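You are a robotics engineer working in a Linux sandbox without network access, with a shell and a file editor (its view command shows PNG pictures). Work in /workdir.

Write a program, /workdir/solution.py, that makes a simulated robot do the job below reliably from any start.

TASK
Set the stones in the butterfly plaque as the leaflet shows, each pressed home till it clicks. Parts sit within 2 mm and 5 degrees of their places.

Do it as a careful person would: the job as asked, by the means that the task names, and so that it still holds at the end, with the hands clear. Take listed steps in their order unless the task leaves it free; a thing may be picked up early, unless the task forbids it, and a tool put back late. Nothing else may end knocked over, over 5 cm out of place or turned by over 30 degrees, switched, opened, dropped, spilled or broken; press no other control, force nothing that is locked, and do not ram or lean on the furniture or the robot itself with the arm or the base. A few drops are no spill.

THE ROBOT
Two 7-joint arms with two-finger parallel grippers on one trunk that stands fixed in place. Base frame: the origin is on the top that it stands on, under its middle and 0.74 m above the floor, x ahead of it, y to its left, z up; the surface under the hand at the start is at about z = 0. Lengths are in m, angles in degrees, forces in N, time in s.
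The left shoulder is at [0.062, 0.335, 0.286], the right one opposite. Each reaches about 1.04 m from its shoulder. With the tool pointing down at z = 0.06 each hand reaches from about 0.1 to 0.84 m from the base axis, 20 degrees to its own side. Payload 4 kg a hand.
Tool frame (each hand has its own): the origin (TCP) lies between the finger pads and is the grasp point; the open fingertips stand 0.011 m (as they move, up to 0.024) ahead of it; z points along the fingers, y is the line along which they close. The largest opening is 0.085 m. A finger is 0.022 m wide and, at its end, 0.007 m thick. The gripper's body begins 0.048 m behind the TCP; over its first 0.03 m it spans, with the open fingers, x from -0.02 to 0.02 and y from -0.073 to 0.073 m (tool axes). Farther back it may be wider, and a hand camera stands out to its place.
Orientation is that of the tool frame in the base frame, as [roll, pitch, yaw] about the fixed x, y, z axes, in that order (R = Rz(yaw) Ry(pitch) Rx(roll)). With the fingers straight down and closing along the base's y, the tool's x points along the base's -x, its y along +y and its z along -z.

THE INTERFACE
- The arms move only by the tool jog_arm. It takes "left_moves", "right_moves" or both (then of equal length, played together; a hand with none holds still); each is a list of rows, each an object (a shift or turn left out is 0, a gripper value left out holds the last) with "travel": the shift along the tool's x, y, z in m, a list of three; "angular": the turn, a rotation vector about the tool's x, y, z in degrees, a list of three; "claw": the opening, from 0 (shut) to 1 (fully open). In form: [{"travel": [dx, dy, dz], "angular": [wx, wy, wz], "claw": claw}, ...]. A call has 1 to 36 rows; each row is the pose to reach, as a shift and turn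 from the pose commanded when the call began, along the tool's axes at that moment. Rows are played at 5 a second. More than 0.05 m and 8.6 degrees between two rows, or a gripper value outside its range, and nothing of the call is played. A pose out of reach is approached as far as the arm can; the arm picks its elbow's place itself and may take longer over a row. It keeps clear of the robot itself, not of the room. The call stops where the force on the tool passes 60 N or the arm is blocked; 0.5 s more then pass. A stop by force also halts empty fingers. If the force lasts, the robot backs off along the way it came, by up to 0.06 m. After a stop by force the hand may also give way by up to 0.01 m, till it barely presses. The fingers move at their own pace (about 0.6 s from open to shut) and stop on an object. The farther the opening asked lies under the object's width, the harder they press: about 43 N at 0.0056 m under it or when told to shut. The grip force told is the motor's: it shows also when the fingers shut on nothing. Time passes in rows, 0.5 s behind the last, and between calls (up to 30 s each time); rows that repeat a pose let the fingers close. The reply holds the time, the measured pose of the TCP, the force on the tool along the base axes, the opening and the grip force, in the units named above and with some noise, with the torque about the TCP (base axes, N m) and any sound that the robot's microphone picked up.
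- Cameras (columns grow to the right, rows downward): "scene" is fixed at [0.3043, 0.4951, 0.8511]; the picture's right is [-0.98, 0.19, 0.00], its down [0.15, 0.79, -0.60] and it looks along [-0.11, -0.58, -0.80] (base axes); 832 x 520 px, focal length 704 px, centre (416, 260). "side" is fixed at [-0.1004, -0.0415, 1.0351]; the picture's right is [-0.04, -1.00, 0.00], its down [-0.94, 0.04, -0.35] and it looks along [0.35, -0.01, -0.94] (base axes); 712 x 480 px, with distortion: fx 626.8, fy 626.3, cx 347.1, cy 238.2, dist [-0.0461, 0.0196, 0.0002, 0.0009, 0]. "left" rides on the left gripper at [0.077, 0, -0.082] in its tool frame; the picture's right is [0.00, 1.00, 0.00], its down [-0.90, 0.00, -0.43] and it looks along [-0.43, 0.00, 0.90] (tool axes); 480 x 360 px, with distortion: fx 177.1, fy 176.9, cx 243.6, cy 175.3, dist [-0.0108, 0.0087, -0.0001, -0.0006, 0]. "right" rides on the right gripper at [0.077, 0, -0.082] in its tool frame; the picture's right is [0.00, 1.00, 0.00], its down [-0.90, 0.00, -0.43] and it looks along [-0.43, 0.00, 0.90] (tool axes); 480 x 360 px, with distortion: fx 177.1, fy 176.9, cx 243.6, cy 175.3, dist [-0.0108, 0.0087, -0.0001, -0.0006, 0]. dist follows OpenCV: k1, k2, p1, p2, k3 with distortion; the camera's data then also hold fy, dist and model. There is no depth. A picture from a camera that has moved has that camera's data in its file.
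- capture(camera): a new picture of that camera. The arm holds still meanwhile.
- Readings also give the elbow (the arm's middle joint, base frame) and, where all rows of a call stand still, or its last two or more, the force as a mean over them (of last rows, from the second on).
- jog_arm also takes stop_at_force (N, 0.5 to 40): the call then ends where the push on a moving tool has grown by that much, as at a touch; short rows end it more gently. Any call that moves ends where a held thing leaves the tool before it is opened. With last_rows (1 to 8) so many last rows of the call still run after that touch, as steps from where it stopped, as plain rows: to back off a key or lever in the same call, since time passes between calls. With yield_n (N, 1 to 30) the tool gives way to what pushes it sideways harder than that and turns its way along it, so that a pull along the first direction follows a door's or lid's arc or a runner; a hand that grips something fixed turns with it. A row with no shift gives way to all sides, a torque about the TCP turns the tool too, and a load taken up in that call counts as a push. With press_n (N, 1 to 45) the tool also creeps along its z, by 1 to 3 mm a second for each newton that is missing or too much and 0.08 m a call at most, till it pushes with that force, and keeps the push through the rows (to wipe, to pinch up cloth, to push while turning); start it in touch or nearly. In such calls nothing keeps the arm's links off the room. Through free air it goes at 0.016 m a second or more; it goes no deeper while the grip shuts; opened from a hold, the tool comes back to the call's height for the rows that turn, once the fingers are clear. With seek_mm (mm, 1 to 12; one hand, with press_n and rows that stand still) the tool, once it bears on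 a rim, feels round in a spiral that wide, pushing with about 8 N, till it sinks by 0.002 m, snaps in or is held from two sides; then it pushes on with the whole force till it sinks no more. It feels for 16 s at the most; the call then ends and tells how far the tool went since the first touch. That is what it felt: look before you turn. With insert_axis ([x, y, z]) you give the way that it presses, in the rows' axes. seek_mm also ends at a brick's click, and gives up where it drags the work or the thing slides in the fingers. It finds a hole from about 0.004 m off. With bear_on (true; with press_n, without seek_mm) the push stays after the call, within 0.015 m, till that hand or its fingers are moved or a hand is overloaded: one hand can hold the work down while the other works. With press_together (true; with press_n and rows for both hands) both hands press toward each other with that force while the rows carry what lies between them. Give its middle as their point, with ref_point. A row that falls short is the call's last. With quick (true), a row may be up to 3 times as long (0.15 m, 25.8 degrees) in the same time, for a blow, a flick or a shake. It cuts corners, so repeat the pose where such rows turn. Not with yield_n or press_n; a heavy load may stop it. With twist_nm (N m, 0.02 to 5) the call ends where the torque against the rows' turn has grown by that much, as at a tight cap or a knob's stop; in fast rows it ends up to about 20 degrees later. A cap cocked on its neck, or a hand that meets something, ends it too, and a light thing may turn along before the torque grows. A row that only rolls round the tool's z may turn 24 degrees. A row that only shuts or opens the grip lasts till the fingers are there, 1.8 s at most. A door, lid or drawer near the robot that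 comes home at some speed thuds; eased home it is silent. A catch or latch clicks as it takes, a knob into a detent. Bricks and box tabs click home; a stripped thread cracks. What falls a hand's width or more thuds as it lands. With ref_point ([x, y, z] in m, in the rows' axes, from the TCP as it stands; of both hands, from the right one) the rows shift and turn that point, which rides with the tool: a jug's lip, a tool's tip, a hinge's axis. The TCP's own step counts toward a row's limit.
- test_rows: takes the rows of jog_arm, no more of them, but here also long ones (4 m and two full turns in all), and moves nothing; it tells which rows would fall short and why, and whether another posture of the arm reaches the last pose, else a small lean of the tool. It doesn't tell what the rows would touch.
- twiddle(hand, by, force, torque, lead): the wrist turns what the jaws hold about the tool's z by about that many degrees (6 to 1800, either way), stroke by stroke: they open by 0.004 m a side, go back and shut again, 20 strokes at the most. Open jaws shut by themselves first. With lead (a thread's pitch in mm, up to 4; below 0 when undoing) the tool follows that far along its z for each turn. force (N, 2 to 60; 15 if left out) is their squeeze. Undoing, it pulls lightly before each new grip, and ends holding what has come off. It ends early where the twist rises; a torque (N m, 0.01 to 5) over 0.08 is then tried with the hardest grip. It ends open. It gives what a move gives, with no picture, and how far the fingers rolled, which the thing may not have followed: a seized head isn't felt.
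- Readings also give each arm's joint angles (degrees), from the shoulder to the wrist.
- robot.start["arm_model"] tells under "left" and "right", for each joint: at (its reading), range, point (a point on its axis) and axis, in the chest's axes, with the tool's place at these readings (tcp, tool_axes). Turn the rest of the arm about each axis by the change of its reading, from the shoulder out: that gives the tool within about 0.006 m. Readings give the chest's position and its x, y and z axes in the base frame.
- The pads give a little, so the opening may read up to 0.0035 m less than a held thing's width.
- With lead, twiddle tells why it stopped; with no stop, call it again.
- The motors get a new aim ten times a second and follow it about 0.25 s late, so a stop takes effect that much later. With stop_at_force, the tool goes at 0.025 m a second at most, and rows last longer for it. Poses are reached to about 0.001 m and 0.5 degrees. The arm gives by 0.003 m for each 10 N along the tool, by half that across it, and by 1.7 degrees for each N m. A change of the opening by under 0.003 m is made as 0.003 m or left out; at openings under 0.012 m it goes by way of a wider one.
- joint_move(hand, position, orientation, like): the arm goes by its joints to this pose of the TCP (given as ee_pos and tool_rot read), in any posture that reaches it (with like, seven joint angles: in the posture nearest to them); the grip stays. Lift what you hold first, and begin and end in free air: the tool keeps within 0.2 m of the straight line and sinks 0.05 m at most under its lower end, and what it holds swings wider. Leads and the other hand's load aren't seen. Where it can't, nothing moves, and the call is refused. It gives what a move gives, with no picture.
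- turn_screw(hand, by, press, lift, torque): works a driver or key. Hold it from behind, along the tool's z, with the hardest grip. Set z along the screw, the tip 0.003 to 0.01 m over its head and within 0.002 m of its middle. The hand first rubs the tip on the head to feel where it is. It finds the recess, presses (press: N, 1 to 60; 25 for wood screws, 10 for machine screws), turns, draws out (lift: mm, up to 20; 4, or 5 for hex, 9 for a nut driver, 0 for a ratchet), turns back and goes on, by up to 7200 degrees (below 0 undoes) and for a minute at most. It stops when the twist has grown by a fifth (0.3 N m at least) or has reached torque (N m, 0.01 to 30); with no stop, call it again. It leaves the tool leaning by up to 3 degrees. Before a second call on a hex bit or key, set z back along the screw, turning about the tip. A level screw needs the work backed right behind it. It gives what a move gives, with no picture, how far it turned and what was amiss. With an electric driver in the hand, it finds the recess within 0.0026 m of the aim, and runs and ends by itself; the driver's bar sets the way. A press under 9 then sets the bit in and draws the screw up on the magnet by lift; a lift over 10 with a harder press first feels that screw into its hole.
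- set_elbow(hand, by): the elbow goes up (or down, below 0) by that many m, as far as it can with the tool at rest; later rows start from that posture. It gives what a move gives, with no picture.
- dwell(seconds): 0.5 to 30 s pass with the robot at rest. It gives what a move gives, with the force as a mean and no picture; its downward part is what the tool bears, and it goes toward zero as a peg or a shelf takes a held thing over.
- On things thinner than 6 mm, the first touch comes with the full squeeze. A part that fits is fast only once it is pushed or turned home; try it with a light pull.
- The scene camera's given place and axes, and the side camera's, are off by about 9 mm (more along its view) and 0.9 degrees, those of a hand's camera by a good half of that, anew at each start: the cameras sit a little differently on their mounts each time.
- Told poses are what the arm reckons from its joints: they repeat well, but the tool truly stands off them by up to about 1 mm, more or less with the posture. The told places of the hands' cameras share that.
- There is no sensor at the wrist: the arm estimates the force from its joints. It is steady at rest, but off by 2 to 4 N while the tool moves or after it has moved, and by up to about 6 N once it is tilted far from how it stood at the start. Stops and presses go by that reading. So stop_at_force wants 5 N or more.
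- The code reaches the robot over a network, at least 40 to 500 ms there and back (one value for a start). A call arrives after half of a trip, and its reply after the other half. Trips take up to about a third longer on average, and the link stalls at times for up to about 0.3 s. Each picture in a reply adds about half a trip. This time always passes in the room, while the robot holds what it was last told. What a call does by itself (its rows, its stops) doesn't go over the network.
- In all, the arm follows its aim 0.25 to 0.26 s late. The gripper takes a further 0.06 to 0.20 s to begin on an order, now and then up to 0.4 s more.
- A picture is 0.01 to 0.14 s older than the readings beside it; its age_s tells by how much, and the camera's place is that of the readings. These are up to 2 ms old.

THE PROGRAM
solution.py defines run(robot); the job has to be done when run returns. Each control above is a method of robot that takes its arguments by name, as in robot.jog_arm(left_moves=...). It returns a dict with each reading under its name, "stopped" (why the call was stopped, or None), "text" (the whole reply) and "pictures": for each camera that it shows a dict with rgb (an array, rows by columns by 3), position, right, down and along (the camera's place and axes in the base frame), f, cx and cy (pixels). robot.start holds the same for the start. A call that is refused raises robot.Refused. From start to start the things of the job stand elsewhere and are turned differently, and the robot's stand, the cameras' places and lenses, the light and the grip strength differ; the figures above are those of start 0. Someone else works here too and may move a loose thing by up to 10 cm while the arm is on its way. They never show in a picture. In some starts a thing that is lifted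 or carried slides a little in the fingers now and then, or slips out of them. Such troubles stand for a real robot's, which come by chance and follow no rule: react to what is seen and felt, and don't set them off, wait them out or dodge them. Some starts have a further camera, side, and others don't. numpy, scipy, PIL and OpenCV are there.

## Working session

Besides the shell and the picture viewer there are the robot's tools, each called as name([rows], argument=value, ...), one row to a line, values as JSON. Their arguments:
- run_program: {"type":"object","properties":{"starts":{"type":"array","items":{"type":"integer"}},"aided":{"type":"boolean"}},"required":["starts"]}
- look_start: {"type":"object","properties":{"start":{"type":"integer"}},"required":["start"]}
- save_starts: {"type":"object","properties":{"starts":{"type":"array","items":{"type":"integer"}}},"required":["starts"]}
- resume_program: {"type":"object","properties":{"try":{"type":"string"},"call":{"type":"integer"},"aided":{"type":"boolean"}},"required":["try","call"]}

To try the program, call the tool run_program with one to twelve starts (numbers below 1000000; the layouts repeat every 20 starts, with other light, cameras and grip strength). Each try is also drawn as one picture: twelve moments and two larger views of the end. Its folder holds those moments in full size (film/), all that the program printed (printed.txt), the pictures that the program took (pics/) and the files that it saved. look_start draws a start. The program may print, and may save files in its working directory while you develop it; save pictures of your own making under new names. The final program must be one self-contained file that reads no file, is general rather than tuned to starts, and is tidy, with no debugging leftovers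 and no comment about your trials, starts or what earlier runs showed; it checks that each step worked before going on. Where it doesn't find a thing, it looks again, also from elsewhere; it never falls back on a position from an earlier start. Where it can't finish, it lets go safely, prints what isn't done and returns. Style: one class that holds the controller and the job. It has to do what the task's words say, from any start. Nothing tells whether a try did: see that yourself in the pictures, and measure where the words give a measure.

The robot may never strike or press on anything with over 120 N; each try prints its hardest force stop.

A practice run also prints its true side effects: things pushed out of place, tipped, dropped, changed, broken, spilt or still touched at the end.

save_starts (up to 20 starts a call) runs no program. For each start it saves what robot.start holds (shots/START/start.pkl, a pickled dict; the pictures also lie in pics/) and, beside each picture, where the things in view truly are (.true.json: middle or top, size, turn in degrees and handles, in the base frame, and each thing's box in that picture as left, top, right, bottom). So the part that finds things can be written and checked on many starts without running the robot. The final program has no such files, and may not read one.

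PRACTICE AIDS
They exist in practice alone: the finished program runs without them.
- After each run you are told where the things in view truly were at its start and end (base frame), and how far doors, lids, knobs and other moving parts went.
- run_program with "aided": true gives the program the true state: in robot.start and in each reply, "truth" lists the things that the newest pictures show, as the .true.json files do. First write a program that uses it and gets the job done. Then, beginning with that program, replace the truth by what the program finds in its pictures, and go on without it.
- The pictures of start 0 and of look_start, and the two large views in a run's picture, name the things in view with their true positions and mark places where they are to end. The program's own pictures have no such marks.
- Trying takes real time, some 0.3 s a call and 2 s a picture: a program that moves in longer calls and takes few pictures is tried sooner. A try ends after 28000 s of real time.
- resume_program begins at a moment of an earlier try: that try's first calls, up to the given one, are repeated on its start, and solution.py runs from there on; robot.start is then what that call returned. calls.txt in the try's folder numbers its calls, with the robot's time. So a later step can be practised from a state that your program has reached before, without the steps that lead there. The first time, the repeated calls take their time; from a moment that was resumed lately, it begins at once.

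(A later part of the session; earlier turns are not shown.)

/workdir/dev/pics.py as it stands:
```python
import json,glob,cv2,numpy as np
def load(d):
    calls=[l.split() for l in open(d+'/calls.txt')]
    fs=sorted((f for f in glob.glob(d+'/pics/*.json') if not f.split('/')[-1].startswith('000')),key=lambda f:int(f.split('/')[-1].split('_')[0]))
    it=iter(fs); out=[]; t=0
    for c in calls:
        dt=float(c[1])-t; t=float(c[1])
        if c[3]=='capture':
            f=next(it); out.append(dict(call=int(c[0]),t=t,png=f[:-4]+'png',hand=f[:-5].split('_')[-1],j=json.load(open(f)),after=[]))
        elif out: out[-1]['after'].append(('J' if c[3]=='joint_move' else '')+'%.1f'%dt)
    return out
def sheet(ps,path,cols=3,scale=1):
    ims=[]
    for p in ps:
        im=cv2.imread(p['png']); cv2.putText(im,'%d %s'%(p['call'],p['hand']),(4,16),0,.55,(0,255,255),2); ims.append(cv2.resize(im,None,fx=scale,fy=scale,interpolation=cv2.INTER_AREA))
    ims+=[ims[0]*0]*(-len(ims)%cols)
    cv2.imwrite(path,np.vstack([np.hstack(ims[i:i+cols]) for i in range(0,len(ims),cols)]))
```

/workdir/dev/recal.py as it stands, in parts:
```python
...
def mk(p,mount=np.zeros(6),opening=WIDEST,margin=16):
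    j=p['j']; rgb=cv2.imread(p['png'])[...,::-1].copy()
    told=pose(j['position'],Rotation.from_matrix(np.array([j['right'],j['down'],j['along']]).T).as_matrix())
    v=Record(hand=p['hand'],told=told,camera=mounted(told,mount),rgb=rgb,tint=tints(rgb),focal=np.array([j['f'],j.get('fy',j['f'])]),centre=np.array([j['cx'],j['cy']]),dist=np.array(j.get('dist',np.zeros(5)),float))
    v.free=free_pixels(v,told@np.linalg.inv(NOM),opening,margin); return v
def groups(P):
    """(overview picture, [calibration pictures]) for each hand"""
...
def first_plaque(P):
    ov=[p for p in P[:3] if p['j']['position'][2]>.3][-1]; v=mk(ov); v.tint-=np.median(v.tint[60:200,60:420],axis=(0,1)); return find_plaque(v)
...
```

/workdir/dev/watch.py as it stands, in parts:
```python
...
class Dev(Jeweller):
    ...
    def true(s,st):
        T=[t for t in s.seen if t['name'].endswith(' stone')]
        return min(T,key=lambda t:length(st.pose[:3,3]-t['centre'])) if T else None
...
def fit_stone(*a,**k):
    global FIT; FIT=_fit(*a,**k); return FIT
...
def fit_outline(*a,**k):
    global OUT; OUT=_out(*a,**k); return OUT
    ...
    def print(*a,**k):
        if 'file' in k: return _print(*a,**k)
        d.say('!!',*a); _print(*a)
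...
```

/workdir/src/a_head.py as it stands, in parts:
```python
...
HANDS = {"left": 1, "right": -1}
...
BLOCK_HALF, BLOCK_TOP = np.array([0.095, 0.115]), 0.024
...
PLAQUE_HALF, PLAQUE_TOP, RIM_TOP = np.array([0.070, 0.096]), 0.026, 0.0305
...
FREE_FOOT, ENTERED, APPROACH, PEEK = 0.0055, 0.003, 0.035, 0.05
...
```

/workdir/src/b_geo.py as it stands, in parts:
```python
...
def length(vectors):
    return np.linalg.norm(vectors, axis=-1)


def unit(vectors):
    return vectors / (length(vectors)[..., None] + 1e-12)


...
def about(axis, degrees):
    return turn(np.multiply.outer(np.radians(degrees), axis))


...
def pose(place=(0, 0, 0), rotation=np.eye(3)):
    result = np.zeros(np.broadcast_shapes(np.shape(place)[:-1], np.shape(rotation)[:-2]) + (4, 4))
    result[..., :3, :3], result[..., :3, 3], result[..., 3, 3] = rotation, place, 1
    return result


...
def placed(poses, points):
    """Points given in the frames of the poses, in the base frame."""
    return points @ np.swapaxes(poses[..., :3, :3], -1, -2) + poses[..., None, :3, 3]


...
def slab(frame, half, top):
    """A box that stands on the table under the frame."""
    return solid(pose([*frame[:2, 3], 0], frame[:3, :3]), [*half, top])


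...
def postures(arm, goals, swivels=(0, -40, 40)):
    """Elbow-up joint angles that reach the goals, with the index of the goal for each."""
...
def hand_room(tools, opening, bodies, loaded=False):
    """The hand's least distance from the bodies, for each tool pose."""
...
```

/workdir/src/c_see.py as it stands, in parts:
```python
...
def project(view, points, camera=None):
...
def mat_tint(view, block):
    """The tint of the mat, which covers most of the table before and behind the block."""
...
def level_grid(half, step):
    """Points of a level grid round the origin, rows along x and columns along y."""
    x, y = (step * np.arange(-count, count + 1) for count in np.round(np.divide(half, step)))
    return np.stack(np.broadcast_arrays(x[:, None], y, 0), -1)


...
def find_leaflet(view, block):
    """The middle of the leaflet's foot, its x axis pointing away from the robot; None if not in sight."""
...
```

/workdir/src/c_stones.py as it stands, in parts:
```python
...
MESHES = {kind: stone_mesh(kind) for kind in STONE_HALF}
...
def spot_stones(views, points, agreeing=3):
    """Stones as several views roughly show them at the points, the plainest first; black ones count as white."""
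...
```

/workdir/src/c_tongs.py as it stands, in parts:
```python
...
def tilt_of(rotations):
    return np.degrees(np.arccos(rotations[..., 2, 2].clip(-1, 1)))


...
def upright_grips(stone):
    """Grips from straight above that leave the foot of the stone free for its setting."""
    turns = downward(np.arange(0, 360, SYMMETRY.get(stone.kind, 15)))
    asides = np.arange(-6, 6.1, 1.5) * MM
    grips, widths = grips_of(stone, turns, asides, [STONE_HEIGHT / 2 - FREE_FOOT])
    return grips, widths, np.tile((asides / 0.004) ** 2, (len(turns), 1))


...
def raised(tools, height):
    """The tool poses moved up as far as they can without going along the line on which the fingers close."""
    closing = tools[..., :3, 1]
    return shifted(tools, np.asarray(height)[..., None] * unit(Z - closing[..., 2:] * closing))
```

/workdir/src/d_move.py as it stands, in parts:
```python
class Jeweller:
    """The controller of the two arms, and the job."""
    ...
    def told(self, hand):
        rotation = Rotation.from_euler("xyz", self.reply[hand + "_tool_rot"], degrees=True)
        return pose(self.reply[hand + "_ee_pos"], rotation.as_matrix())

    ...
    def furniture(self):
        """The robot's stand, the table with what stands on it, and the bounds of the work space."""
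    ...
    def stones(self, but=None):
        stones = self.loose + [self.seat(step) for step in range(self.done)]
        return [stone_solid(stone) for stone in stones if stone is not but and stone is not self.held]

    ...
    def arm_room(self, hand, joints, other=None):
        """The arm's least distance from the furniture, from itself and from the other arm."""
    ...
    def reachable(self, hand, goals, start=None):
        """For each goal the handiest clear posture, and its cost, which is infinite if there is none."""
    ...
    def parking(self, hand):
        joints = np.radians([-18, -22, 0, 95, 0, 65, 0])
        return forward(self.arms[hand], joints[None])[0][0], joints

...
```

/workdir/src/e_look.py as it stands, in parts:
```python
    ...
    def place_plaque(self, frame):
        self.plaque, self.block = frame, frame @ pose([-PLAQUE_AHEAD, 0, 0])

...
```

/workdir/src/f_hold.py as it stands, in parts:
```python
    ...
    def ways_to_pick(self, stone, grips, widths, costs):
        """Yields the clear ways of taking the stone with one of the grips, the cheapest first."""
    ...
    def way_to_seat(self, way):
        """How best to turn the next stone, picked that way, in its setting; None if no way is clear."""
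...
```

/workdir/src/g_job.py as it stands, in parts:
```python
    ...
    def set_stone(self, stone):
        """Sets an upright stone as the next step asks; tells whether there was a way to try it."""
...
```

```bash
cd /workdir && cat dev/watch.py dev/t_show.py
```

```text
import pickle, time, traceback
np.set_printoptions(suppress=True,linewidth=200,precision=1)
class Spy:
    def __init__(s,r,d): s.r,s.d,s.start,s.Refused,s.n=r,d,r.start,r.Refused,0
    def __getattr__(s,name):
        def f(**k):
            s.n+=1; rep=getattr(s.r,name)(**k); T=rep.get('truth') or []
            if isinstance(T,dict): T=T.get('things',T)
            if name=='capture': s.d.seen=T
            t=rep.get('text','')
            if rep.get('stopped') and 'stop_at_force' not in k: s.d.say('STOP',name,rep['stopped'])
            if 'short' in t: s.d.say('SHORT',t[max(0,t.index('short')-60):][:100].replace('\n',' '))
            if 'heard' in t: s.d.say('  ',t[t.index('heard'):].split('\n')[0][:80])
            return rep
        return f
def ang(R): return np.degrees(np.arctan2(R[1,0],R[0,0]))
class Dev(Jeweller):
    def __init__(s,robot):
        s.f=open('log.txt','w'); s.seen=[]; s.log=[]; s.tag=None; s.t0=time.time()
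        super().__init__(Spy(robot,s))
    def say(s,*a): print('%4d %6.1f'%(s.robot.n,s.reply['clock']),*a,file=s.f,flush=True)
    def true(s,st):
        T=[t for t in s.seen if t['name'].endswith(' stone')]
        return min(T,key=lambda t:length(st.pose[:3,3]-t['centre'])) if T else None
    def vs(s,st):
        t=s.true(st)
        if t is None: return ''
        return 'TRUE %s err %s tilt %s'%(t['name'][:3],(st.pose[:3,3]-t['centre'])*1e3,t.get('tilt'))+(' dyaw %.1f'%((ang(st.pose)-t['yaw']+45)%90-45) if st.kind in SYMMETRY and t.get('tilt',0)<5 else '')
    def look(s):
        v=super().look(); d=dict(vars(v)); d.pop('free'); d.pop('tint'); d['rgb']=cv2.imencode('.png',d['rgb'])[1].tobytes()
        s.log.append(dict(tag=(s.tag,s.done,s.robot.n),view=d,tool=s.tool(),opening=s.opening(),truth=s.seen,white=s.white[s.hand],boards=list(s.boards),plaque=s.plaque,held=s.held and dict(vars(s.held))))
        return v
    def calibrate(s,h):
        s.tag='cal'; super().calibrate(h); s.say('cal',h,s.mount[h]*1e3,'plaque',s.plaque[:2,3]*1e3,'%.1f'%ang(s.plaque),'leaflet',None if s.leaflet is None else s.leaflet[:2,3]*1e3)
    def survey(s,wide):
        s.tag='survey'; super().survey(wide); s.say('survey',wide,len(s.boards),'boards',' '.join('%s(%d,%d)%.1f'%(u.kind[:2],*u.pose[:2,3]*1e3,u.credit) for u in s.loose))
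    def measure(s,st):
        s.tag='measure'; n=len(s.log); global FIT; FIT=None
        try: super().measure(st)
        finally: s.say('measure',st.kind,'pics %d-%d'%(n,len(s.log)-1),s.hand,st.pose[:3,3]*1e3,'tilt %.0f'%tilt_of(st.pose),FIT and 'score %.2f lead %.2f'%(FIT.score,FIT.lead)+(' tw %.1f'%FIT.twist if hasattr(FIT,'twist') else ''),s.vs(st))
    def pick(s,st,way):
        s.tag='pick'; T=st.pose@way.grip; c=np.linalg.inv(way.grip)[:3,3]; p=st.pose[:3,3].copy()
        s.say('pick',way.hand,'head %.0f lean %.0f slope %.0f alpha %.0f w %.1f gap %.0f u %.1f v %.1f cost %.2f'%(ang(T),np.degrees(np.arcsin(T[2,0])),np.degrees(np.arcsin(T[2,1])),np.degrees(np.arctan2(way.grip[2,0],-way.grip[2,2])),way.width*1e3,(way.opening-way.width)*1e3,-c[0]*1e3,(tip_reach(way.width)-c[2])*1e3,way.cost))
        try: super().pick(st,way)
        finally: s.say('  located',(st.pose[:3,3]-p)*1e3,'score %.2f'%LOC,s.vs(st),'opening %.1f'%(s.opening()*1e3))
    def descend(s,g,k):
        r=super().descend(g,k); s.say('  descend',(s.tool()[:3,3]-g[:3,3])*1e3,s.force(),s.reply['stopped'] and 'stopped'); return r
    def let_go(s):
        T=s.tool(); st=s.held
        if st: s.say('  let go at',T[:3,3]*1e3,'lean %.0f tilt %.0f opening %.1f'%(np.degrees(np.arcsin(T[2,0])),tilt_of(T@np.linalg.inv(st.grip)),s.opening()*1e3))
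        super().let_go()
        if 0 and st and s.done and not any(st is o for o in s.loose):
            s.tag='set'; v=s.look(); q=Record(kind=st.kind,pose=T@np.linalg.inv(st.grip)); p,sc=_loc(q,v,level_grid([.003]*2,GRAIN).reshape(-1,3)); k=s.seat(s.done-1); s.say('  SET pic',len(s.log)-1,'score %.2f'%sc,(p[:3,3]-k.pose[:3,3])*1e3,s.vs(k))
    def take_aim(s):
        s.tag='aim'; p=s.seat(s.done).pose[:3,3]; g=np.linalg.inv(s.held.grip)[:3,3]
        try: super().take_aim()
        finally: s.say('  aim pic',len(s.log)-1,'head %.0f'%ang(s.tool()),'seat moved',(s.seat(s.done).pose[:3,3]-p)*1e3,'share %.2f n %d'%(OUT.share,OUT.count),s.vs(s.held))
    def rock(s):
        z=s.tool()[2,3]; super().rock(); s.say('  rock %.1f'%((s.tool()[2,3]-z)*1e3),s.force(),s.clicked)
    def press_on_top(s):
        s.say('  ON TOP'); super().press_on_top()
    def touch(s,h):
        r=super().touch(h); s.say('  touch %.1f'%(r*1e3),((s.tool()[:3,3]-h[:3,3])@h[:3,:3])[:2]*1e3,s.force()); return r
    def press(s):
        o=[]; snd=s.send; z=s.tool()[2,3]
        def send(*a,**k):
            r=snd(*a,**k); o.append('%.0f/%.1f'%(s.force()[2],(s.tool()[2,3]-z)*1e3)); return r
        s.send=send
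        try: r=super().press()
        finally: del s.send
        s.say('  press',s.clicked,'sank %.1f'%(r*1e3),*o[-4:],s.force()); return r
_fit,_loc,_out,_print=fit_stone,locate,fit_outline,print
LOC=0
def fit_stone(*a,**k):
    global FIT; FIT=_fit(*a,**k); return FIT
_tw=oval_twist
def oval_twist(*a):
    r=_tw(*a); FIT.twist=r; return r
def locate(*a,**k):
    global LOC; r=_loc(*a,**k); LOC=r[1]; return r
def fit_outline(*a,**k):
    global OUT; OUT=_out(*a,**k); return OUT
def run(robot):
    global print
    d=(globals().get('Stress') or Dev)(robot)
    def print(*a,**k):
        if 'file' in k: return _print(*a,**k)
        d.say('!!',*a); _print(*a)
    try: d.work()
    finally:
        d.say('end real %.0f'%(time.time()-d.t0)); pickle.dump(d.log,open('log.pkl','wb'))
exec(open('/workdir/dev/t_fit.py').read().split("if __name__")[0])
F=pickle.load(open('/tmp/F.pkl','rb')); ims=[]
for i in map(int,sys.argv[1:]):
    g=S[i][2]; row=[draw(v,F[i],200,.018) for v in g[:6]]; cv2.putText(row[0],'%d T%d/%d'%(i,S[i][1]['tilt'],F[i].tilt),(2,12),0,.45,(255,255,255)); ims+=row+[row[0]*0]*(6-len(row))
mont(ims,6)
```

```bash
cd /workdir && export OMP_NUM_THREADS=1 OPENBLAS_NUM_THREADS=1 && cat > dev/re140.py <<'E'
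import sys; sys.path[:0]=['/workdir','/workdir/dev']
from recal import *
P=load('runs/034_start140'); by={p['call']:p for p in P}
frame=first_plaque(P); M={};W={}
for g in groups(P):
    views,mount=[],np.zeros(6)
    for p in g:
        views.append(mk(p,mount)); fit=fit_outline(views,brightness,plaque_outline,frame,(10,7,4,3,2) if len(views)<4 else (4,3,2),mount=mount); frame,mount=fit.frame,fit.mount
    M[p['hand']]=mount; W[p['hand']]=np.median([mat_tint(v,frame) for v in views],axis=0).astype(np.float32)
def V(c):
    p=by[c]; v=mk(p,M[p['hand']],margin=5); v.tint=v.tint-W[p['hand']]; return v
floors=[slab(frame,BLOCK_HALF,.025),slab(frame,PLAQUE_HALF,RIM_TOP)]
def crop(v,c,n=220,half=.02,fit=None):
    eye=v.camera[:3,3]; a=unit(c-eye); r=unit(np.cross(a,Z)); d=np.cross(a,r)
    s=np.linspace(-half,half,n); pts=c+s[None,:,None]*r+s[:,None,None]*d
    im=cv2.remap(v.rgb[...,::-1].copy(),project(v,pts).astype(np.float32),None,cv2.INTER_CUBIC)
    im2=im.copy()
    if fit is not None:
        q=placed(fit.pose,MESHES[fit.kind].corners)-eye; q=q/(q@a)[:,None]*length(c-eye)
        uv=np.stack([q@r,q@d],1)/half*n/2+n/2
        cv2.polylines(im2,[cv2.convexHull(uv.astype(np.float32)).round().astype(int)],True,(0,0,255),1)
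        cv2.polylines(im2,[uv[:24].round().astype(int)],True,(0,255,0),1)
    return np.hstack([im,im2])
if __name__=='__main__':
    rows=[]
    for g in [(778,780,782),(798,801,803),(817,819,821),(835,837,839),(853,855,857),(871,873,875),(961,963,965),(1033,1035,1037)]:
        vs=[V(c) for c in g]
        guess=np.array([.37,-.33,.009])
        pts=guess+level_grid([.07]*2,.002).reshape(-1,3)
        sp=[o for o in spot_stones(vs,pts,2) if o.kind=='white']
        guess=sp[0].pose[:3,3]
        for e in (None,0,90):
            f=fit_stone('white',guess,vs,floors,e)
            print(g,e,f.pose[:3,3]*1e3,'tilt %.0f'%tilt_of(f.pose),f.row,'score %.2f lead %.2f'%(f.score,f.lead))
            if e is None: f0=f
        rows.append(np.hstack([crop(v,f0.pose[:3,3],160,fit=f0) for v in vs]))
    cv2.imwrite('/tmp/a.png',np.vstack(rows))
E
python dev/re140.py
```

```text
(778, 780, 782) None [ 368.3 -326.8    8.5] tilt 90 [92.3 90.   0.   0. ] score 0.54 lead 0.16
(778, 780, 782) 0 [ 368.3 -326.8    8.5] tilt 90 [92.3 90.   0.   0. ] score 0.54 lead 0.16
(778, 780, 782) 90 [ 368.3 -326.8    8.5] tilt 90 [92.3 90.   0.   0. ] score 0.59 lead 0.16
(798, 801, 803) None [ 370.  -333.8    8.5] tilt 0 [12.2  0.   0.   0. ] score 0.47 lead 0.13
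(798, 801, 803) 0 [ 370.  -333.8    8.5] tilt 0 [12.2  0.   0.   0. ] score 0.52 lead 0.18
(798, 801, 803) 90 [ 370.  -333.8    8.5] tilt 0 [12.2  0.   0.   0. ] score 0.47 lead 0.13
(817, 819, 821) None [ 369.9 -329.8    8.7] tilt 0 [4.9 0.  0.  0. ] score 0.52 lead 0.12
(817, 819, 821) 0 [ 369.9 -329.8    8.7] tilt 0 [4.9 0.  0.  0. ] score 0.57 lead 0.17
(817, 819, 821) 90 [ 369.9 -329.8    8.7] tilt 0 [4.9 0.  0.  0. ] score 0.52 lead 0.12
(835, 837, 839) None [ 370.4 -330.7    8.8] tilt 0 [-24.6   0.    0.    0. ] score 0.53 lead 0.14
(835, 837, 839) 0 [ 370.4 -330.7    8.8] tilt 0 [-24.6   0.    0.    0. ] score 0.58 lead 0.19
(835, 837, 839) 90 [ 370.4 -330.7    8.8] tilt 0 [-24.6   0.    0.    0. ] score 0.53 lead 0.14
(853, 855, 857) None [ 368.9 -330.7    8.7] tilt 0 [-21.5   0.    0.    0. ] score 0.51 lead 0.15
(853, 855, 857) 0 [ 368.9 -330.7    8.7] tilt 0 [-21.5   0.    0.    0. ] score 0.56 lead 0.20
(853, 855, 857) 90 [ 368.9 -330.7    8.7] tilt 0 [-21.5   0.    0.    0. ] score 0.51 lead 0.15
(871, 873, 875) None [ 369.4 -330.8    8.7] tilt 0 [1.7 0.  0.  0. ] score 0.50 lead 0.16
(871, 873, 875) 0 [ 369.4 -330.8    8.7] tilt 0 [1.7 0.  0.  0. ] score 0.55 lead 0.21
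(871, 873, 875) 90 [ 369.4 -330.8    8.7] tilt 0 [1.7 0.  0.  0. ] score 0.50 lead 0.16
(961, 963, 965) None [ 370.2 -330.8    8.7] tilt 0 [-9.  0.  0.  0.] score 0.49 lead 0.17
(961, 963, 965) 0 [ 370.2 -330.8    8.7] tilt 0 [-9.  0.  0.  0.] score 0.54 lead 0.22
(961, 963, 965) 90 [ 370.2 -330.8    8.7] tilt 0 [-9.  0.  0.  0.] score 0.49 lead 0.15
(1033, 1035, 1037) None [ 369.4 -330.1    8.3] tilt 0 [1.6 0.  0.  0. ] score 0.50 lead 0.15
(1033, 1035, 1037) 0 [ 369.4 -330.1    8.3] tilt 0 [1.6 0.  0.  0. ] score 0.55 lead 0.20
(1033, 1035, 1037) 90 [ 369.4 -330.1    8.3] tilt 0 [1.6 0.  0.  0. ] score 0.50 lead 0.15
```

save_starts(starts=[140])

```text
shots/140: start.pkl, pics/000_scene.true.json, pics/000_right.true.json, pics/000_left.true.json, pics/000_side.true.json
```

```bash
cd /workdir && sed -n 60,300p src/d_move.py
```

```text
        x, y = self.block[:2, 3]
        bodies += [slab(self.block, BLOCK_HALF, PLAQUE_TOP),
                   slab(pose([x + 1.34, 0, 0]), [1, 3], 3), slab(pose([-1.02, 0, 0]), [1, 3], 0.3)]
        for side in (1, -1):
            bodies += [slab(pose([0, y + side * 1.69, 0]), [3, 1], 3),
                       slab(pose([x + 1, y + side * 1.42, 0]), [1, 1], 0.08)]
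        bodies += [slab(board, BOARD_HALF, BOARD_TOP) for board in self.boards]
        foot = pose([x + 0.12, y, 0]) if self.leaflet is None else self.leaflet
        return bodies + [solid(foot @ pose(rotation=about(Y, LEAFLET_LEAN)) @ pose([0.997, 0, 0]),
                               [1, 1 if self.leaflet is None else LEAFLET_HALF + 0.012, 0.31])]

    def seat(self, step):
        """The stone of that step as it is to sit in the plaque."""
        kind, x, y = STEPS[step]
        return Record(kind=kind, pose=self.plaque @ pose([x * MM, y * MM, PLAQUE_TOP + STONE_HEIGHT / 2]))

    def is_set(self, place):
        """Whether the place is that of a stone that is already set."""
        return any(length((self.seat(step).pose[:3, 3] - place)[:2]) < 0.007 for step in range(self.done))

    def stones(self, but=None):
        stones = self.loose + [self.seat(step) for step in range(self.done)]
        return [stone_solid(stone) for stone in stones if stone is not but and stone is not self.held]

    def obstacles(self, but=None):
        empty = [self.seat(step) for step in range(self.done, len(STEPS)) if self.block is not None]
        rims = [slab(seat.pose, STONE_HALF[seat.kind] + 0.002, RIM_TOP) for seat in empty]
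        return self.furniture() + self.stones(but) + rims

    def floors(self):
        """What a stone may lie on or lean against, besides the table."""
        return [slab(board, BOARD_HALF, BOARD_TOP) for board in self.boards] + [
            slab(self.block, BLOCK_HALF, (BLOCK_TOP + PLAQUE_TOP) / 2), slab(self.plaque, PLAQUE_HALF, RIM_TOP)]

    def arm_balls(self, hand, joints):
        tools, points, _ = forward(self.arms[hand], joints)
        centres, radii = link_balls(points)
        balls = np.vstack([HAND_BALLS, [0, 0, -0.02, 0.06]])
        return np.concatenate([centres, placed(tools, balls[:, :3])], axis=1), np.r_[radii, balls[:, 3]]

    def arm_room(self, hand, joints, other=None):
        """The arm's least distance from the furniture, from itself and from the other arm."""
        centres, radii = self.arm_balls(hand, joints)
        room = np.min([(distance_to(body, centres[:, :12]) - radii[:12]).min(axis=1)
                       for body in self.furniture()], axis=0)
        own = length(centres[:, 12:, None] - centres[:, None, :4]) - radii[12:, None] - radii[:4]
        idle = "left" if hand == "right" else "right"
        if other is None:
            other = self.joints(idle) if hand == self.hand else self.parking(idle)[1]
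        there, sizes = self.arm_balls(idle, other[None])
        across = length(centres[:, :, None] - there[0]) - radii[:, None] - sizes
        return np.min([room, own.min(axis=(1, 2)) + 0.01, across.min(axis=(1, 2))], axis=0)

    def room_at(self, path):
        """The room round the working hand and its arm, for each posture."""
        tools = forward(self.arms[self.hand], path)[0]
        return np.minimum(hand_room(tools, self.opening(), self.obstacles(), bool(self.held)),
                          self.arm_room(self.hand, path) + 0.018)

    def is_clear(self, path, margin):
        """Whether the path keeps the margin, except where it leaves or enters a tight place."""
        if path is None:
            return False
        room = self.room_at(path)
        return np.all(roomy(room, margin) | roomy(room[::-1], margin)[::-1])

    def reachable(self, hand, goals, start=None):
        """For each goal the handiest clear posture, and its cost, which is infinite if there is none."""
        start = self.joints(hand) if start is None else start
        best, cost = np.zeros((len(goals), 7)), np.full(len(goals), np.inf)
        joints, index = postures(self.arms[hand], goals) if len(goals) else ([], [])
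        if len(joints):
            low, high = self.arms[hand].limits
            cramped = (0.35 - np.minimum(joints - low, high - joints)).clip(0).sum(axis=1)
            room = self.arm_room(hand, joints)
            costs = (0.3 * np.abs(joints - start).max(axis=1) + 0.5 * np.abs(joints[:, 2])
                     + 3 * cramped + 20 * (0.03 - room).clip(0) + (joints[:, 5] < 0) + (hand != self.hand))
            for i in np.argsort(-costs):
                if room[i] > 0.012:
                    best[index[i]], cost[index[i]] = joints[i], costs[i]
        return best, cost

    # ------------------------------------------------------------ moving

    def send(self, poses, opening=None, **options):
        """Plays the poses as rows and tells whether they ran to their end."""
        hand = self.hand
        poses = shifted(poses, -self.drift[hand])
        steps = np.linalg.inv(self.ordered[hand]) @ poses
        rows = [dict(travel=step[:3, 3].tolist(), angular=np.degrees(turn_vector(step[:3, :3])).tolist())
                for step in steps]
        if opening is not None:
            rows[0]["claw"] = float(np.clip(opening / WIDEST, 0, 1))
        self.reply = self.robot.jog_arm(**{hand + "_moves": rows}, **options)
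        text = self.reply["text"]
        self.ordered[hand] = self.told(hand) if self.reply["stopped"] or "short by" in text else poses[-1]
        sounds = text.partition("heard:")[2].partition("\n")[0]
        if "snap" in sounds or "pop" in sounds:
            self.clicked = sounds.rfind("snap") > sounds.rfind("pop")
        return not self.reply["stopped"]

    def aim(self):
        return shifted(self.ordered[self.hand], self.drift[self.hand])

    def jog(self, goal, opening=None, stride=0.045, **options):
        """Goes straight to the goal, easing in at the end; False if the call was stopped."""
        distance, angle = apart(self.aim(), goal)
        count = max(1, int(np.ceil(max(distance / stride, angle / 8))))
        shares = np.r_[np.arange(1, count), count - 0.25, count, count] / count
        return self.send(between(self.aim(), goal, shares), opening, **options)

    def move(self, goal, opening=None):
        """Jogs through free air and makes sure that the hand arrived."""
        if not self.jog(goal, opening):
            raise RuntimeError(self.reply["stopped"])
        distance, angle = apart(self.tool(), goal)
        if distance > 0.005 or angle > 3:
            self.ordered[self.hand] = self.told(self.hand)
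            raise RuntimeError("the %s hand is off by %.0f mm and %.0f degrees" % (self.hand, distance / MM, angle))

    def set_opening(self, opening):
        self.send(self.aim()[None], opening)

    def swing(self, first, last):
        """Goes from posture to posture by the joints, in pieces over which the tool hardly bows."""
        span = np.degrees(np.abs(last - first)[:6].max())
        if span < 70 and self.take_posture(last):
            return
        if span < 15:
            raise RuntimeError("the %s arm found no way" % self.hand)
        self.swing(first, (first + last) / 2)
        self.swing((first + last) / 2, last)

    def take_posture(self, joints):
        """Moves by the joints; False if the robot refuses to."""
        goal = forward(self.arms[self.hand], joints[None])[0][0]
        angles = Rotation.from_matrix(goal[:3, :3]).as_euler("xyz", degrees=True)
        try:
            self.reply = self.robot.joint_move(hand=self.hand, position=goal[:3, 3].tolist(),
                                               orientation=angles.tolist(), like=np.degrees(joints).tolist())
        except self.robot.Refused:
            return False
        self.ordered[self.hand] = self.told(self.hand)
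        if self.reply["stopped"]:
            raise RuntimeError(self.reply["stopped"])
        return True

    def ways_out(self, joints):
        """Clear straight jogs from a posture into freer air, as their shifts and last postures."""
        arm = self.arms[self.hand]
        tool = forward(arm, joints[None])[0][0]
        inward = unit(np.array([0.3, 0, tool[2, 3] + 0.1]) - tool[:3, 3])
        shifts = [0.04 * Z, 0.07 * inward, 0.1 * Z, 0.15 * inward, 0.2 * Z]
        paths = [slide(arm, joints, shifted(tool, shift)) for shift in shifts]
        return [(np.zeros(3), joints)] + [(shift, path[-1]) for shift, path in zip(shifts, paths)
                                          if path is not None and roomy(self.room_at(path), 0.008).all()]

    def detour(self, outs, backs):
        """Grows clear joint paths from both ends toward postures high over the table, till two meet."""
        hubs, _ = postures(self.arms[self.hand], pose(
            self.random.uniform([0.18, -0.35, 0.15], [0.42, 0.35, 0.5], (400, 3)),
            downward(*self.random.uniform([0, -60], [360, 60], (400, 2)).T)))
        hubs = hubs[np.argsort(length(hubs - outs[0][1]) + length(hubs - backs[0][1]))]
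        hubs = hubs[self.room_at(hubs) > 0.035]
        trees = [[[shift, joints] for shift, joints in ends] for ends in (outs, backs)]
        for hub in hubs[:300:3]:
            met = []
            for tree in trees:
                for branch in sorted(tree, key=lambda branch: length(branch[-1] - hub))[:3]:
                    path = joint_path(branch[-1], hub)
                    free = roomy(self.room_at(path), 0.018).cumprod().sum()
                    if free == len(path):
                        met.append(branch + [hub])
                        tree.append(met[-1])
                        break
                    if free > 12:
                        tree.append(branch + [path[free - 6]])
            if len(met) == 2:
                return met[0][0], met[0][2:] + met[1][-2:0:-1], met[1][0]
        raise RuntimeError("no clear way for the %s hand" % self.hand)

    def travel(self, goal, posture):
        """Takes the hand from free air to the goal, in about the given posture, clear of everything."""
        arm, here, start = self.arms[self.hand], self.tool(), self.joints()

        def can_jog(first, *tools):
            for tool in tools:
                path = slide(arm, first, tool)
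                if not self.is_clear(path, 0.008):
                    return False
                first = path[-1]
            return np.abs(first - posture).max() < 0.3 and is_handy(arm, first)

        if can_jog(start, goal):
            return self.move(goal)
        outs, backs = self.ways_out(start), self.ways_out(posture)
        for (out, first), (back, last) in sorted(product(outs, backs),
                                                 key=lambda pair: length(pair[0][0]) + length(pair[1][0])):
            stops = [] if can_jog(first, shifted(goal, back), goal) else [last]
            if not stops or self.is_clear(joint_path(first, last), 0.018):
                break
        else:
            out, stops, back = self.detour(outs, backs)
        if out.any():
            self.move(shifted(here, out))
        for joints in stops:
            self.swing(self.joints(), joints)
        if back.any() and not stops:
            self.move(shifted(goal, back))
        self.move(goal)

    def parking(self, hand):
        joints = np.radians([-18, -22, 0, 95, 0, 65, 0])
        return forward(self.arms[hand], joints[None])[0][0], joints

    def park(self):
        if np.abs(self.joints() - self.parking(self.hand)[1]).max() > 0.15:
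            self.travel(*self.parking(self.hand))

    def use(self, hand):
        """Makes that hand the working one, after the other has made room."""
        if hand != self.hand:
            self.park()
            self.hand = hand

    def make_room(self):
        """Draws both hands up and back from where they start, and parks them."""
        for hand in HANDS:
            self.hand = hand
            place = self.tool()[:3, 3]
            self.move(pose([min(place[0], 0.38), place[1], 0.40], self.tool()[:3, :3]), WIDEST)
        for hand in sorted(HANDS, key=lambda hand: -HANDS[hand] * self.told(hand)[1, 3]):
            self.hand = hand
            self.park()
```

```bash
cd /workdir && sed -n 85,215p src/b_geo.py
```

```text
# ---------------------------------------------------------------- the arms

def arm_model(start, hand):
    model = start["arm_model"][hand]
    chest = pose(start["chest position"], np.array(start["chest axes"]).T)
    tool = pose(model["tcp"], Rotation.from_matrix(np.array(model["tool_axes"]).T).as_matrix())
    return Record(side=HANDS[hand], at=np.radians(model["at"]), limits=np.radians(model["range"]).T,
                  points=placed(chest, np.array(model["point"])), tool=chest @ tool,
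                  axes=unit(np.array(model["axis"]) @ chest[:3, :3].T))


def forward(arm, joints):
    """Tool poses, joint points and joint axes for rows of joint angles."""
    turns = turn((joints - arm.at)[..., None] * arm.axes)
    links = pose(arm.points - (turns @ arm.points[..., None])[..., 0], turns)
    for i in range(1, 7):
        links[:, i] = links[:, i - 1] @ links[:, i]
    points = (links[..., :3, :3] @ arm.points[..., None])[..., 0] + links[..., :3, 3]
    return links[:, 6] @ arm.tool, points, (links[..., :3, :3] @ arm.axes[..., None])[..., 0]


def follow(arm, joints, goals, rounds=3):
    """The least joint motion toward the goals, as the arm makes it, and where it got there."""
    for _ in range(rounds):
        tool, points, axes = forward(arm, joints)
        error = np.c_[goals[:, :3, 3] - tool[:, :3, 3],
                      turn_vector(goals[:, :3, :3] @ np.swapaxes(tool[:, :3, :3], 1, 2))]
        rates = np.concatenate([np.cross(axes, tool[:, None, :3, 3] - points), axes], axis=2)
        gram = np.swapaxes(rates, 1, 2) @ rates + 1e-5 * np.eye(6)
        joints = joints + (rates @ np.linalg.solve(gram, error[..., None]))[..., 0]
    return joints, length(error) < 0.002


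def in_range(arm, joints, margin):
    low, high = arm.limits
    return np.all((joints > low + np.radians(margin)) & (joints < high - np.radians(margin)), axis=-1)


def is_handy(arm, joints):
    """Whether the arm can move every way from there: off its limits and with a bent wrist."""
    return in_range(arm, joints, 6) & (np.abs(joints[..., 5]) > np.radians(18))


def postures(arm, goals, swivels=(0, -40, 40)):
    """Elbow-up joint angles that reach the goals, with the index of the goal for each."""
    index = np.repeat(np.arange(len(goals)), 2 * len(swivels))
    swivel, flip = np.tile(np.array(list(product(np.radians(swivels), (1, -1)))), (len(goals), 1)).T
    goals = goals[index]
    x, y, z = (goals[:, :3, 3] - WRIST_TO_TCP * goals[:, :3, 2] - arm.points[1]).T
    bend = np.arccos(np.clip((x * x + y * y + z * z - UPPER_ARM ** 2 - FOREARM ** 2)
                             / (2 * UPPER_ARM * FOREARM), -1, 1))
    out, aside = FOREARM * np.sin(bend) * [np.cos(swivel), np.sin(swivel)]
    ahead = np.sqrt((x * x + y * y - aside ** 2).clip(0))
    joints = np.zeros((len(goals), 7))
    joints[:, 0] = np.arctan2(aside, ahead) - np.arctan2(arm.side * y, x)
    joints[:, 1] = np.arctan2(ahead, z) - np.arctan2(out, UPPER_ARM + FOREARM * np.cos(bend))
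    joints[:, 2], joints[:, 3] = swivel, bend
    wrist = np.swapaxes(forward(arm, joints)[0][:, :3, :3], 1, 2) @ goals[:, :3, :3]
    joints[:, 4] = arm.side * np.arctan2(-flip * wrist[:, 1, 2], -flip * wrist[:, 0, 2])
    joints[:, 5] = flip * np.arccos(wrist[:, 2, 2].clip(-1, 1))
    joints[:, 6] = arm.side * np.arctan2(-flip * wrist[:, 2, 1], flip * wrist[:, 2, 0])
    keep = in_range(arm, joints, 6) & (np.abs(joints[:, [0, 4]]).max(axis=1) < np.radians(140))
    if not keep.any():
        return joints[keep], index[keep]
    joints, reached = follow(arm, joints[keep], goals[keep])
    reached &= is_handy(arm, joints)
    return joints[reached], index[keep][reached]


def slide(arm, joints, goal):
    """The joint angles along a straight jog to the goal, or None if the arm can't be relied on to follow it."""
    start = forward(arm, joints[None])[0][0]
    distance, angle = apart(start, goal)
    if angle > 170:  # A half turn might go either way round.
        return None
    path = [joints]
    for step in between(start, goal, np.linspace(0, 1, 2 + int(max(distance / 0.015, angle / 4))))[1:]:
        after, reached = follow(arm, path[-1][None], step[None])
        smooth = np.abs(after - path[-1]).max() < 0.2 and abs(after[0, 5]) > np.radians(12)
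        if not (reached[0] and smooth and in_range(arm, after[0], 3)):
            return None
        path.append(after[0])


def joint_path(first, last):
    return np.linspace(first, last, 2 + int(np.abs(last - first).max() / 0.03))


def roomy(room, margin):
    """Where a path keeps the margin or, having begun with less, doesn't lose what it has."""
    return room >= np.minimum(margin, np.maximum.accumulate(room) - 0.002)


def tip_reach(opening):
    """How far the fingertips stand ahead of the TCP."""
    return np.sqrt(0.0575 ** 2 - (opening / 2 - 0.0057) ** 2) - 0.033


def hand_balls(opening):
    """Balls (x, y, z, radius) that cover the hand, in the tool frame."""
    pad = [(x, y, -z, 0) for x, y, z in product(np.linspace(-11, 11, 5), (0, 7.5), (0, 8, 16))]
    links = [(x, 7, -27, 8) for x in (-6, 6)] + [(x, 12, -42, 12) for x in (-5, 5)] + [(0, 15, -59, 21)]
    finger = np.array(pad + links) * MM + [0, opening / 2, tip_reach(opening), 0]
    finger = np.vstack([finger, [0, 0.040 + opening / 4, -0.066, 0.020]])
    return np.vstack([finger, finger * [1, -1, 1, 1], HAND_BALLS])


def hand_room(tools, opening, bodies, loaded=False):
    """The hand's least distance from the bodies, for each tool pose."""
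    balls = np.vstack([hand_balls(opening)] + [[0, 0, 0.022, 0.018]] * loaded)
    centres, room = placed(tools, balls[:, :3]), np.full(len(tools), 0.05)
    for body in bodies:
        distance = distance_to(body, tools[:, :3, 3])
        for part, reach in ((balls[:, 3] < 0.015, 0.085), (balls[:, 3] >= 0.015, 0.42)):
            near = distance < reach
            gaps = distance_to(body, centres[near][:, part]) - balls[part, 3]
            room[near] = np.minimum(room[near], gaps.min(axis=1))
    return room


def link_balls(points):
    """Balls that cover the upper arm and the forearm, for rows of joint points."""
    shoulder, elbow, wrist = points[:, 1, None], points[:, 3, None], points[:, 5, None]
    share = np.linspace(0, 1, 6)[:, None]
    return (np.concatenate([elbow + 0.45 * share[::-1] * (shoulder - elbow),
                            elbow + 0.85 * share * (wrist - elbow)], axis=1), np.full(12, 0.068))
```

```bash
cd /workdir && export OMP_NUM_THREADS=1 OPENBLAS_NUM_THREADS=1
cat > /tmp/p140.py <<'E'
import sys; sys.path[:0]=['/workdir','/workdir/dev']
from re140 import *
import pickle,time
st=pickle.load(open('shots/140/start.pkl','rb'))
class R: start=st; Refused=KeyError
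J=Jeweller(R); J.place_plaque(frame); print('plaque',frame[:3,3]*1e3, [a.points[:2]*1e3 for a in J.arms.values()])
ov=[p for p in P if p['j']['position'][2]>.3]
for p in ov:
    v=V(p['call']); l=find_leaflet(v,J.block); print(p['call'],p['hand'],None if l is None else (l[:3,3]*1e3,np.degrees(np.arctan2(l[1,0],l[0,0]))))
    if l is not None: J.leaflet=l
J.done=10; J.hand='right'; J.reply=dict(st)
J.reply['left_joint angles']=np.degrees(J.parking('left')[1])
tool=V(965).told@np.linalg.inv(NOM)
j,c=J.reachable('right',tool[None]); print(np.degrees(j),c); J.reply['right_joint angles']=np.degrees(j[0])
stone=Record(kind='white',pose=pose([.370,-.331,.0087]),expected=None,measured=True,doubtful=False); J.loose=[stone]
ways=list(J.ways_to_pick(stone,*upright_grips(stone))); print(len(ways),[w.hand for w in ways])
res=[J.way_to_seat(w) for w in ways]; print([r is not None for r in res])
seat=J.seat(10); print(seat.pose[:3,3]*1e3)
way=ways[0]
turns = pose(rotation=about(Z, np.arange(0, 360, 15)))
tools=seat.pose@turns@way.grip
for h in HANDS:
  for t,a in zip(tools,range(0,360,15)):
    js,_=postures(J.arms[h],raised(t,APPROACH)[None])
    print(h,a,'head %.0f'%np.degrees(np.arctan2(t[1,0],t[0,0])),len(js),J.arm_room(h,js)*1e3 if len(js) else '', hand_room(t[None],way.width+.009,J.furniture()+J.stones())*1e3)
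E
python /tmp/p140.py
```

```text
plaque [230.8 -69.9   0. ] [array([[ 60. , 329.9, 157.4],
       [ 61.5, 335.1, 285.7]]), array([[  60.2, -330.1,  157.4],
       [  65. , -327.7,  285.7]])]
11 left (array([398.7,  19.1,   0. ]), np.float64(3.5000000000000004))
13 left (array([398.7,  22.1,   0. ]), np.float64(3.5000000000000004))
50 right (array([398.7,  22.1,   0. ]), np.float64(3.5000000000000004))
426 right (array([398.7,  22.1,   0. ]), np.float64(3.5000000000000004))
[[ 19.7  29.8  -0.2 136.1  24.5  32.4  17.3]] [1.2]
24 ['right', 'right', 'right', 'right', 'right', 'right', 'right', 'right', 'right', 'right', 'right', 'right', 'right', 'right', 'right', 'right', 'right', 'right', 'right', 'right', 'right', 'right', 'right', 'right']
[False, False, False, False, False, False, False, False, False, False, False, False, False, False, False, False, False, False, False, False, False, False, False, False]
[ 176.9 -126.1   34. ]
left 0 head 0 3 [63.7 61.2 55. ] [5.9]
left 15 head 15 3 [63.7 61.2 55. ] [5.9]
left 30 head 30 3 [63.7 61.2 55. ] [5.9]
left 45 head 45 3 [63.7 61.2 55. ] [5.9]
left 60 head 60 3 [63.7 61.2 55. ] [5.9]
left 75 head 75 2 [63.7 55. ] [5.6]
left 90 head 90 3 [63.7 61.2 55. ] [1.]
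left 105 head 105 2 [61.2 55. ] [3.1]
left 120 head 120 3 [63.7 61.2 55. ] [3.8]
left 135 head 135 2 [63.7 61.2] [3.1]
left 150 head 150 3 [63.7 61.2 55. ] [1.5]
left 165 head 165 3 [63.7 61.2 55. ] [5.2]
left 180 head -180 3 [63.7 61.2 55. ] [5.9]
left 195 head -165 3 [63.7 61.2 55. ] [5.9]
left 210 head -150 3 [63.7 61.2 55. ] [5.9]
left 225 head -135 3 [63.7 61.2 55. ] [5.9]
left 240 head -120 3 [63.7 61.2 55. ] [5.9]
left 255 head -105 3 [63.7 61.2 55. ] [5.6]
left 270 head -90 3 [63.7 61.2 55. ] [1.]
left 285 head -75 3 [63.7 61.2 55. ] [3.1]
left 300 head -60 3 [63.7 61.2 55. ] [3.8]
left 315 head -45 3 [63.7 61.2 55. ] [3.1]
left 330 head -30 3 [63.7 61.2 55. ] [1.5]
left 345 head -15 3 [63.7 61.2 55. ] [5.2]
right 0 head 0 0  [5.9]
right 15 head 15 0  [5.9]
right 30 head 30 0  [5.9]
right 45 head 45 0  [5.9]
right 60 head 60 0  [5.9]
right 75 head 75 0  [5.6]
right 90 head 90 0  [1.]
right 105 head 105 0  [3.1]
right 120 head 120 0  [3.8]
right 135 head 135 0  [3.1]
right 150 head 150 0  [1.5]
right 165 head 165 0  [5.2]
right 180 head -180 0  [5.9]
right 195 head -165 0  [5.9]
right 210 head -150 0  [5.9]
right 225 head -135 0  [5.9]
right 240 head -120 0  [5.9]
right 255 head -105 0  [5.6]
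right 270 head -90 0  [1.]
right 285 head -75 0  [3.1]
right 300 head -60 0  [3.8]
right 315 head -45 0  [3.1]
right 330 head -30 0  [1.5]
right 345 head -15 0  [5.2]
```

```bash
cd /workdir && export OMP_NUM_THREADS=1 OPENBLAS_NUM_THREADS=1 && cat dev/ed.py && cat dev/fake.py | head -80 && cat dev/plan.sh && cat truth.py && nproc && python - <<'E'
import json
t=json.load(open('/workdir/shots/140/pics/000_scene.true.json'))
print(t if not isinstance(t,list) else t[:4])
E
```

```text
def edit(p,rep):
    p='/workdir/'+p; s=open(p).read()
    for a,b in rep:
        assert s.count(a)>=1,(p,a); s=s.replace(a,b)
    open(p,'w').write(s)
def between(p,a,b,new):
    p='/workdir/'+p; s=open(p).read(); i=s.index(a); j=s.index(b,i) if b else len(s)
    open(p,'w').write(s[:i]+new+s[j:])
"""kinematic stand-in for the robot, for checking planning code offline"""
import sys,pickle; sys.path.insert(0,'/workdir')
import solution as S, numpy as np
from truth import things
from scipy.spatial.transform import Rotation
class Fake:
    class Refused(Exception): pass
    def __init__(s,n):
        s.start=pickle.load(open(f'/workdir/shots/{n}/start.pkl','rb')); s.T=things(n); s.arms={h:S.arm_model(s.start,h) for h in S.HANDS}
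        s.q={h:np.radians(s.start[h+'_joint angles']) for h in S.HANDS}; s.w={h:.085 for h in S.HANDS}; s.t=0; s.calls=0; s.start={**s.start,**s.rep()}
    def tool(s,h): return S.forward(s.arms[h],s.q[h][None])[0][0]
    def rep(s):
        r=dict(clock=round(s.t,1),stopped=None,text=''); s.calls+=1
        for h in S.HANDS:
            T=s.tool(h); r.update({h+'_ee_pos':T[:3,3],h+'_tool_rot':Rotation.from_matrix(T[:3,:3]).as_euler('xyz',degrees=True),h+'_joint angles':np.degrees(s.q[h]),h+'_opening':s.w[h],h+'_ft_force':[0,0,0]})
        return r
    def jog_arm(s,**k):
        h='left' if 'left_moves' in k else 'right'; T=s.tool(h); assert len(k[h+'_moves'])<=36
        for r in k[h+'_moves']:
            p=S.slide(s.arms[h],s.q[h],T@S.pose(r['travel'],S.turn(np.radians(r['angular']))))
            if p is None: print('SHORT'); break
            s.q[h]=p[-1]; s.t+=.2
            if 'claw' in r: s.w[h]=r['claw']*.085
        s.t+=.8; return s.rep()
    def joint_move(s,hand,position,orientation,like):
        s.t+=1.2+np.abs(np.degrees(s.q[hand])-like).max()/20; s.q[hand]=np.radians(like); return s.rep()
    def capture(s,camera):
        C=s.tool(camera)@S.pose(S.CAMERA_MOUNT,Rotation.from_euler('xyz',[-25.46,0,90],degrees=True).as_matrix())
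        p=dict(s.start['pictures'][camera],position=C[:3,3],right=C[:3,0],down=C[:3,1],along=C[:3,2])
        return dict(pictures={camera:p},truth=s.T)
if __name__=='__main__':
    import os,time; os.chdir('/tmp')
    import truth; 
    for n in sys.argv[1:]:
        os.chdir('/workdir'); f=Fake(int(n)); os.chdir('/tmp'); t=time.time(); print('==',n); S.run(f); print(f.calls,'calls %.1f s'%(time.time()-t))
cd /workdir; ./build.sh; (python3 dev/t_plan.py 0 1 2 3 4 > /tmp/p1.txt 2>&1 & python3 dev/t_plan.py 5 6 7 8 9 > /tmp/p2.txt 2>&1; wait); cat /tmp/p1.txt /tmp/p2.txt | grep -v 'set, heading' | sed -E 's/ +(..)[a-z]* tilt ([0-9]*) .*cost ([0-9.]*) .*-> lean [-0-9]* tilt ([0-9]*) .*at \[ *([-0-9]*)\. *([-0-9]*).*/\1\2>\4(\3 @\5,\6)/' | tr '\n' ' ' | sed 's/==/\n/g'
import json,glob
def things(s):
    out={}
    for f in sorted(glob.glob(f'shots/{s}/pics/*.true.json')):
        for t in json.load(open(f))['things']:
            out[(t['name'],tuple(t['centre']))]=t
    return sorted(out.values(),key=lambda t:t['name'])
if __name__=='__main__':
    import sys
    for s in sys.argv[1:]:
        print('== start',s, [f.split('_')[-1] for f in glob.glob(f'shots/{s}/pics/*.png')])
        for t in things(s):
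            print('  ',t['name'],t['centre'],t.get('size'),t.get('yaw'),t.get('tilt'))
1
{'time_s': 0.0, 'things': [{'name': 'black round stone', 'centre': [0.329, 0.08, 0.008], 'size': [0.016, 0.016, 0.016], 'yaw': -124.0, 'tilt': 180, 'foot_top_z': [0.0, 0.016], 'box': [508, 262, 519, 275]}, {'name': 'orange oval stone', 'centre': [0.188, 0.202, 0.008], 'size': [0.018, 0.026, 0.016], 'yaw': -78.0, 'tilt': 0, 'foot_top_z': [0.0, 0.016], 'box': [434, 210, 449, 219]}, {'name': 'orange oval stone', 'centre': [0.309, -0.256, 0.013], 'size': [0.018, 0.026, 0.016], 'yaw': 107.0, 'tilt': 37, 'foot_top_z': [-0.002, 0.029], 'box': [447, 426, 471, 445]}, {'name': 'teal round stone', 'centre': [0.252, 0.161, 0.018], 'size': [0.026, 0.026, 0.016], 'yaw': 25.0, 'tilt': 0, 'foot_top_z': [0.01, 0.026], 'box': [466, 222, 482, 237]}, {'name': 'pink round stone', 'centre': [0.168, 0.082, 0.018], 'size': [0.016, 0.016, 0.016], 'yaw': 179.0, 'tilt': 0, 'foot_top_z': [0.01, 0.026], 'box': [409, 243, 419, 255]}, {'name': 'purple square stone', 'centre': [0.238, 0.113, 0.018], 'size': [0.018, 0.018, 0.016], 'yaw': -166.0, 'tilt': 0, 'foot_top_z': [0.01, 0.026], 'box': [454, 238, 466, 251]}, {'name': 'white round stone', 'centre': [0.114, 0.184, 0.008], 'size': [0.016, 0.016, 0.016], 'yaw': -69.0, 'tilt': 135, 'foot_top_z': [-0.005, 0.022], 'box': [393, 210, 404, 220]}, {'name': 'teal round stone', 'centre': [0.167, -0.294, 0.018], 'size': [0.026, 0.026, 0.016], 'yaw': -57.0, 'tilt': 0, 'foot_top_z': [0.01, 0.026], 'box': [321, 422, 344, 447]}, {'name': 'pink round stone', 'centre': [0.241, -0.198, 0.008], 'size': [0.016, 0.016, 0.016], 'yaw': 2.0, 'tilt': 90, 'foot_top_z': [-0.003, 0.019], 'box': [408, 383, 422, 399]}, {'name': 'purple square stone', 'centre': [0.155, -0.349, 0.009], 'size':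 [0.018, 0.018, 0.016], 'yaw': 150.0, 'tilt': 90, 'foot_top_z': [0.0, 0.018], 'box': [296, 463, 316, 489]}, {'name': 'white round stone', 'centre': [0.131, -0.219, 0.008], 'size': [0.016, 0.016, 0.016], 'yaw': 174.0, 'tilt': 0, 'foot_top_z': [0.0, 0.016], 'box': [320, 379, 333, 395]}, {'name': 'butterfly plaque leaflet', 'centre': [0.494, 0.024, 0.133], 'size': [0.42, 0.193, 0.265], 'yaw': -86.0, 'tilt': 0, 'foot_top_z': [0.0, 0.265], 'box': [554, 86, 756, 440]}, {'name': 'stone board', 'centre': [0.22, -0.275, 0.005], 'size': [0.115, 0.16, 0.01], 'yaw': -90.0, 'tilt': 0, 'foot_top_z': [0.0, 0.01], 'box': [299, 386, 458, 497]}, {'name': 'stone board', 'centre': [0.22, 0.135, 0.005], 'size': [0.115, 0.16, 0.01], 'yaw': -90.0, 'tilt': 0, 'foot_top_z': [0.0, 0.01], 'box': [397, 215, 504, 270]}, {'name': 'butterfly plaque', 'centre': [0.231, -0.07, 0.027], 'size': [0.191, 0.14, 0.006], 'yaw': -90.0, 'tilt': 0, 'foot_top_z': [0.024, 0.031], 'box': [370, 274, 489, 369]}, {'name': 'setting block', 'centre': [0.23, -0.07, 0.015], 'size': [0.23, 0.19, 0.029], 'yaw': -90.0, 'tilt': 0, 'foot_top_z': [0.0, 0.029], 'box': [339, 256, 508, 398]}]}
```

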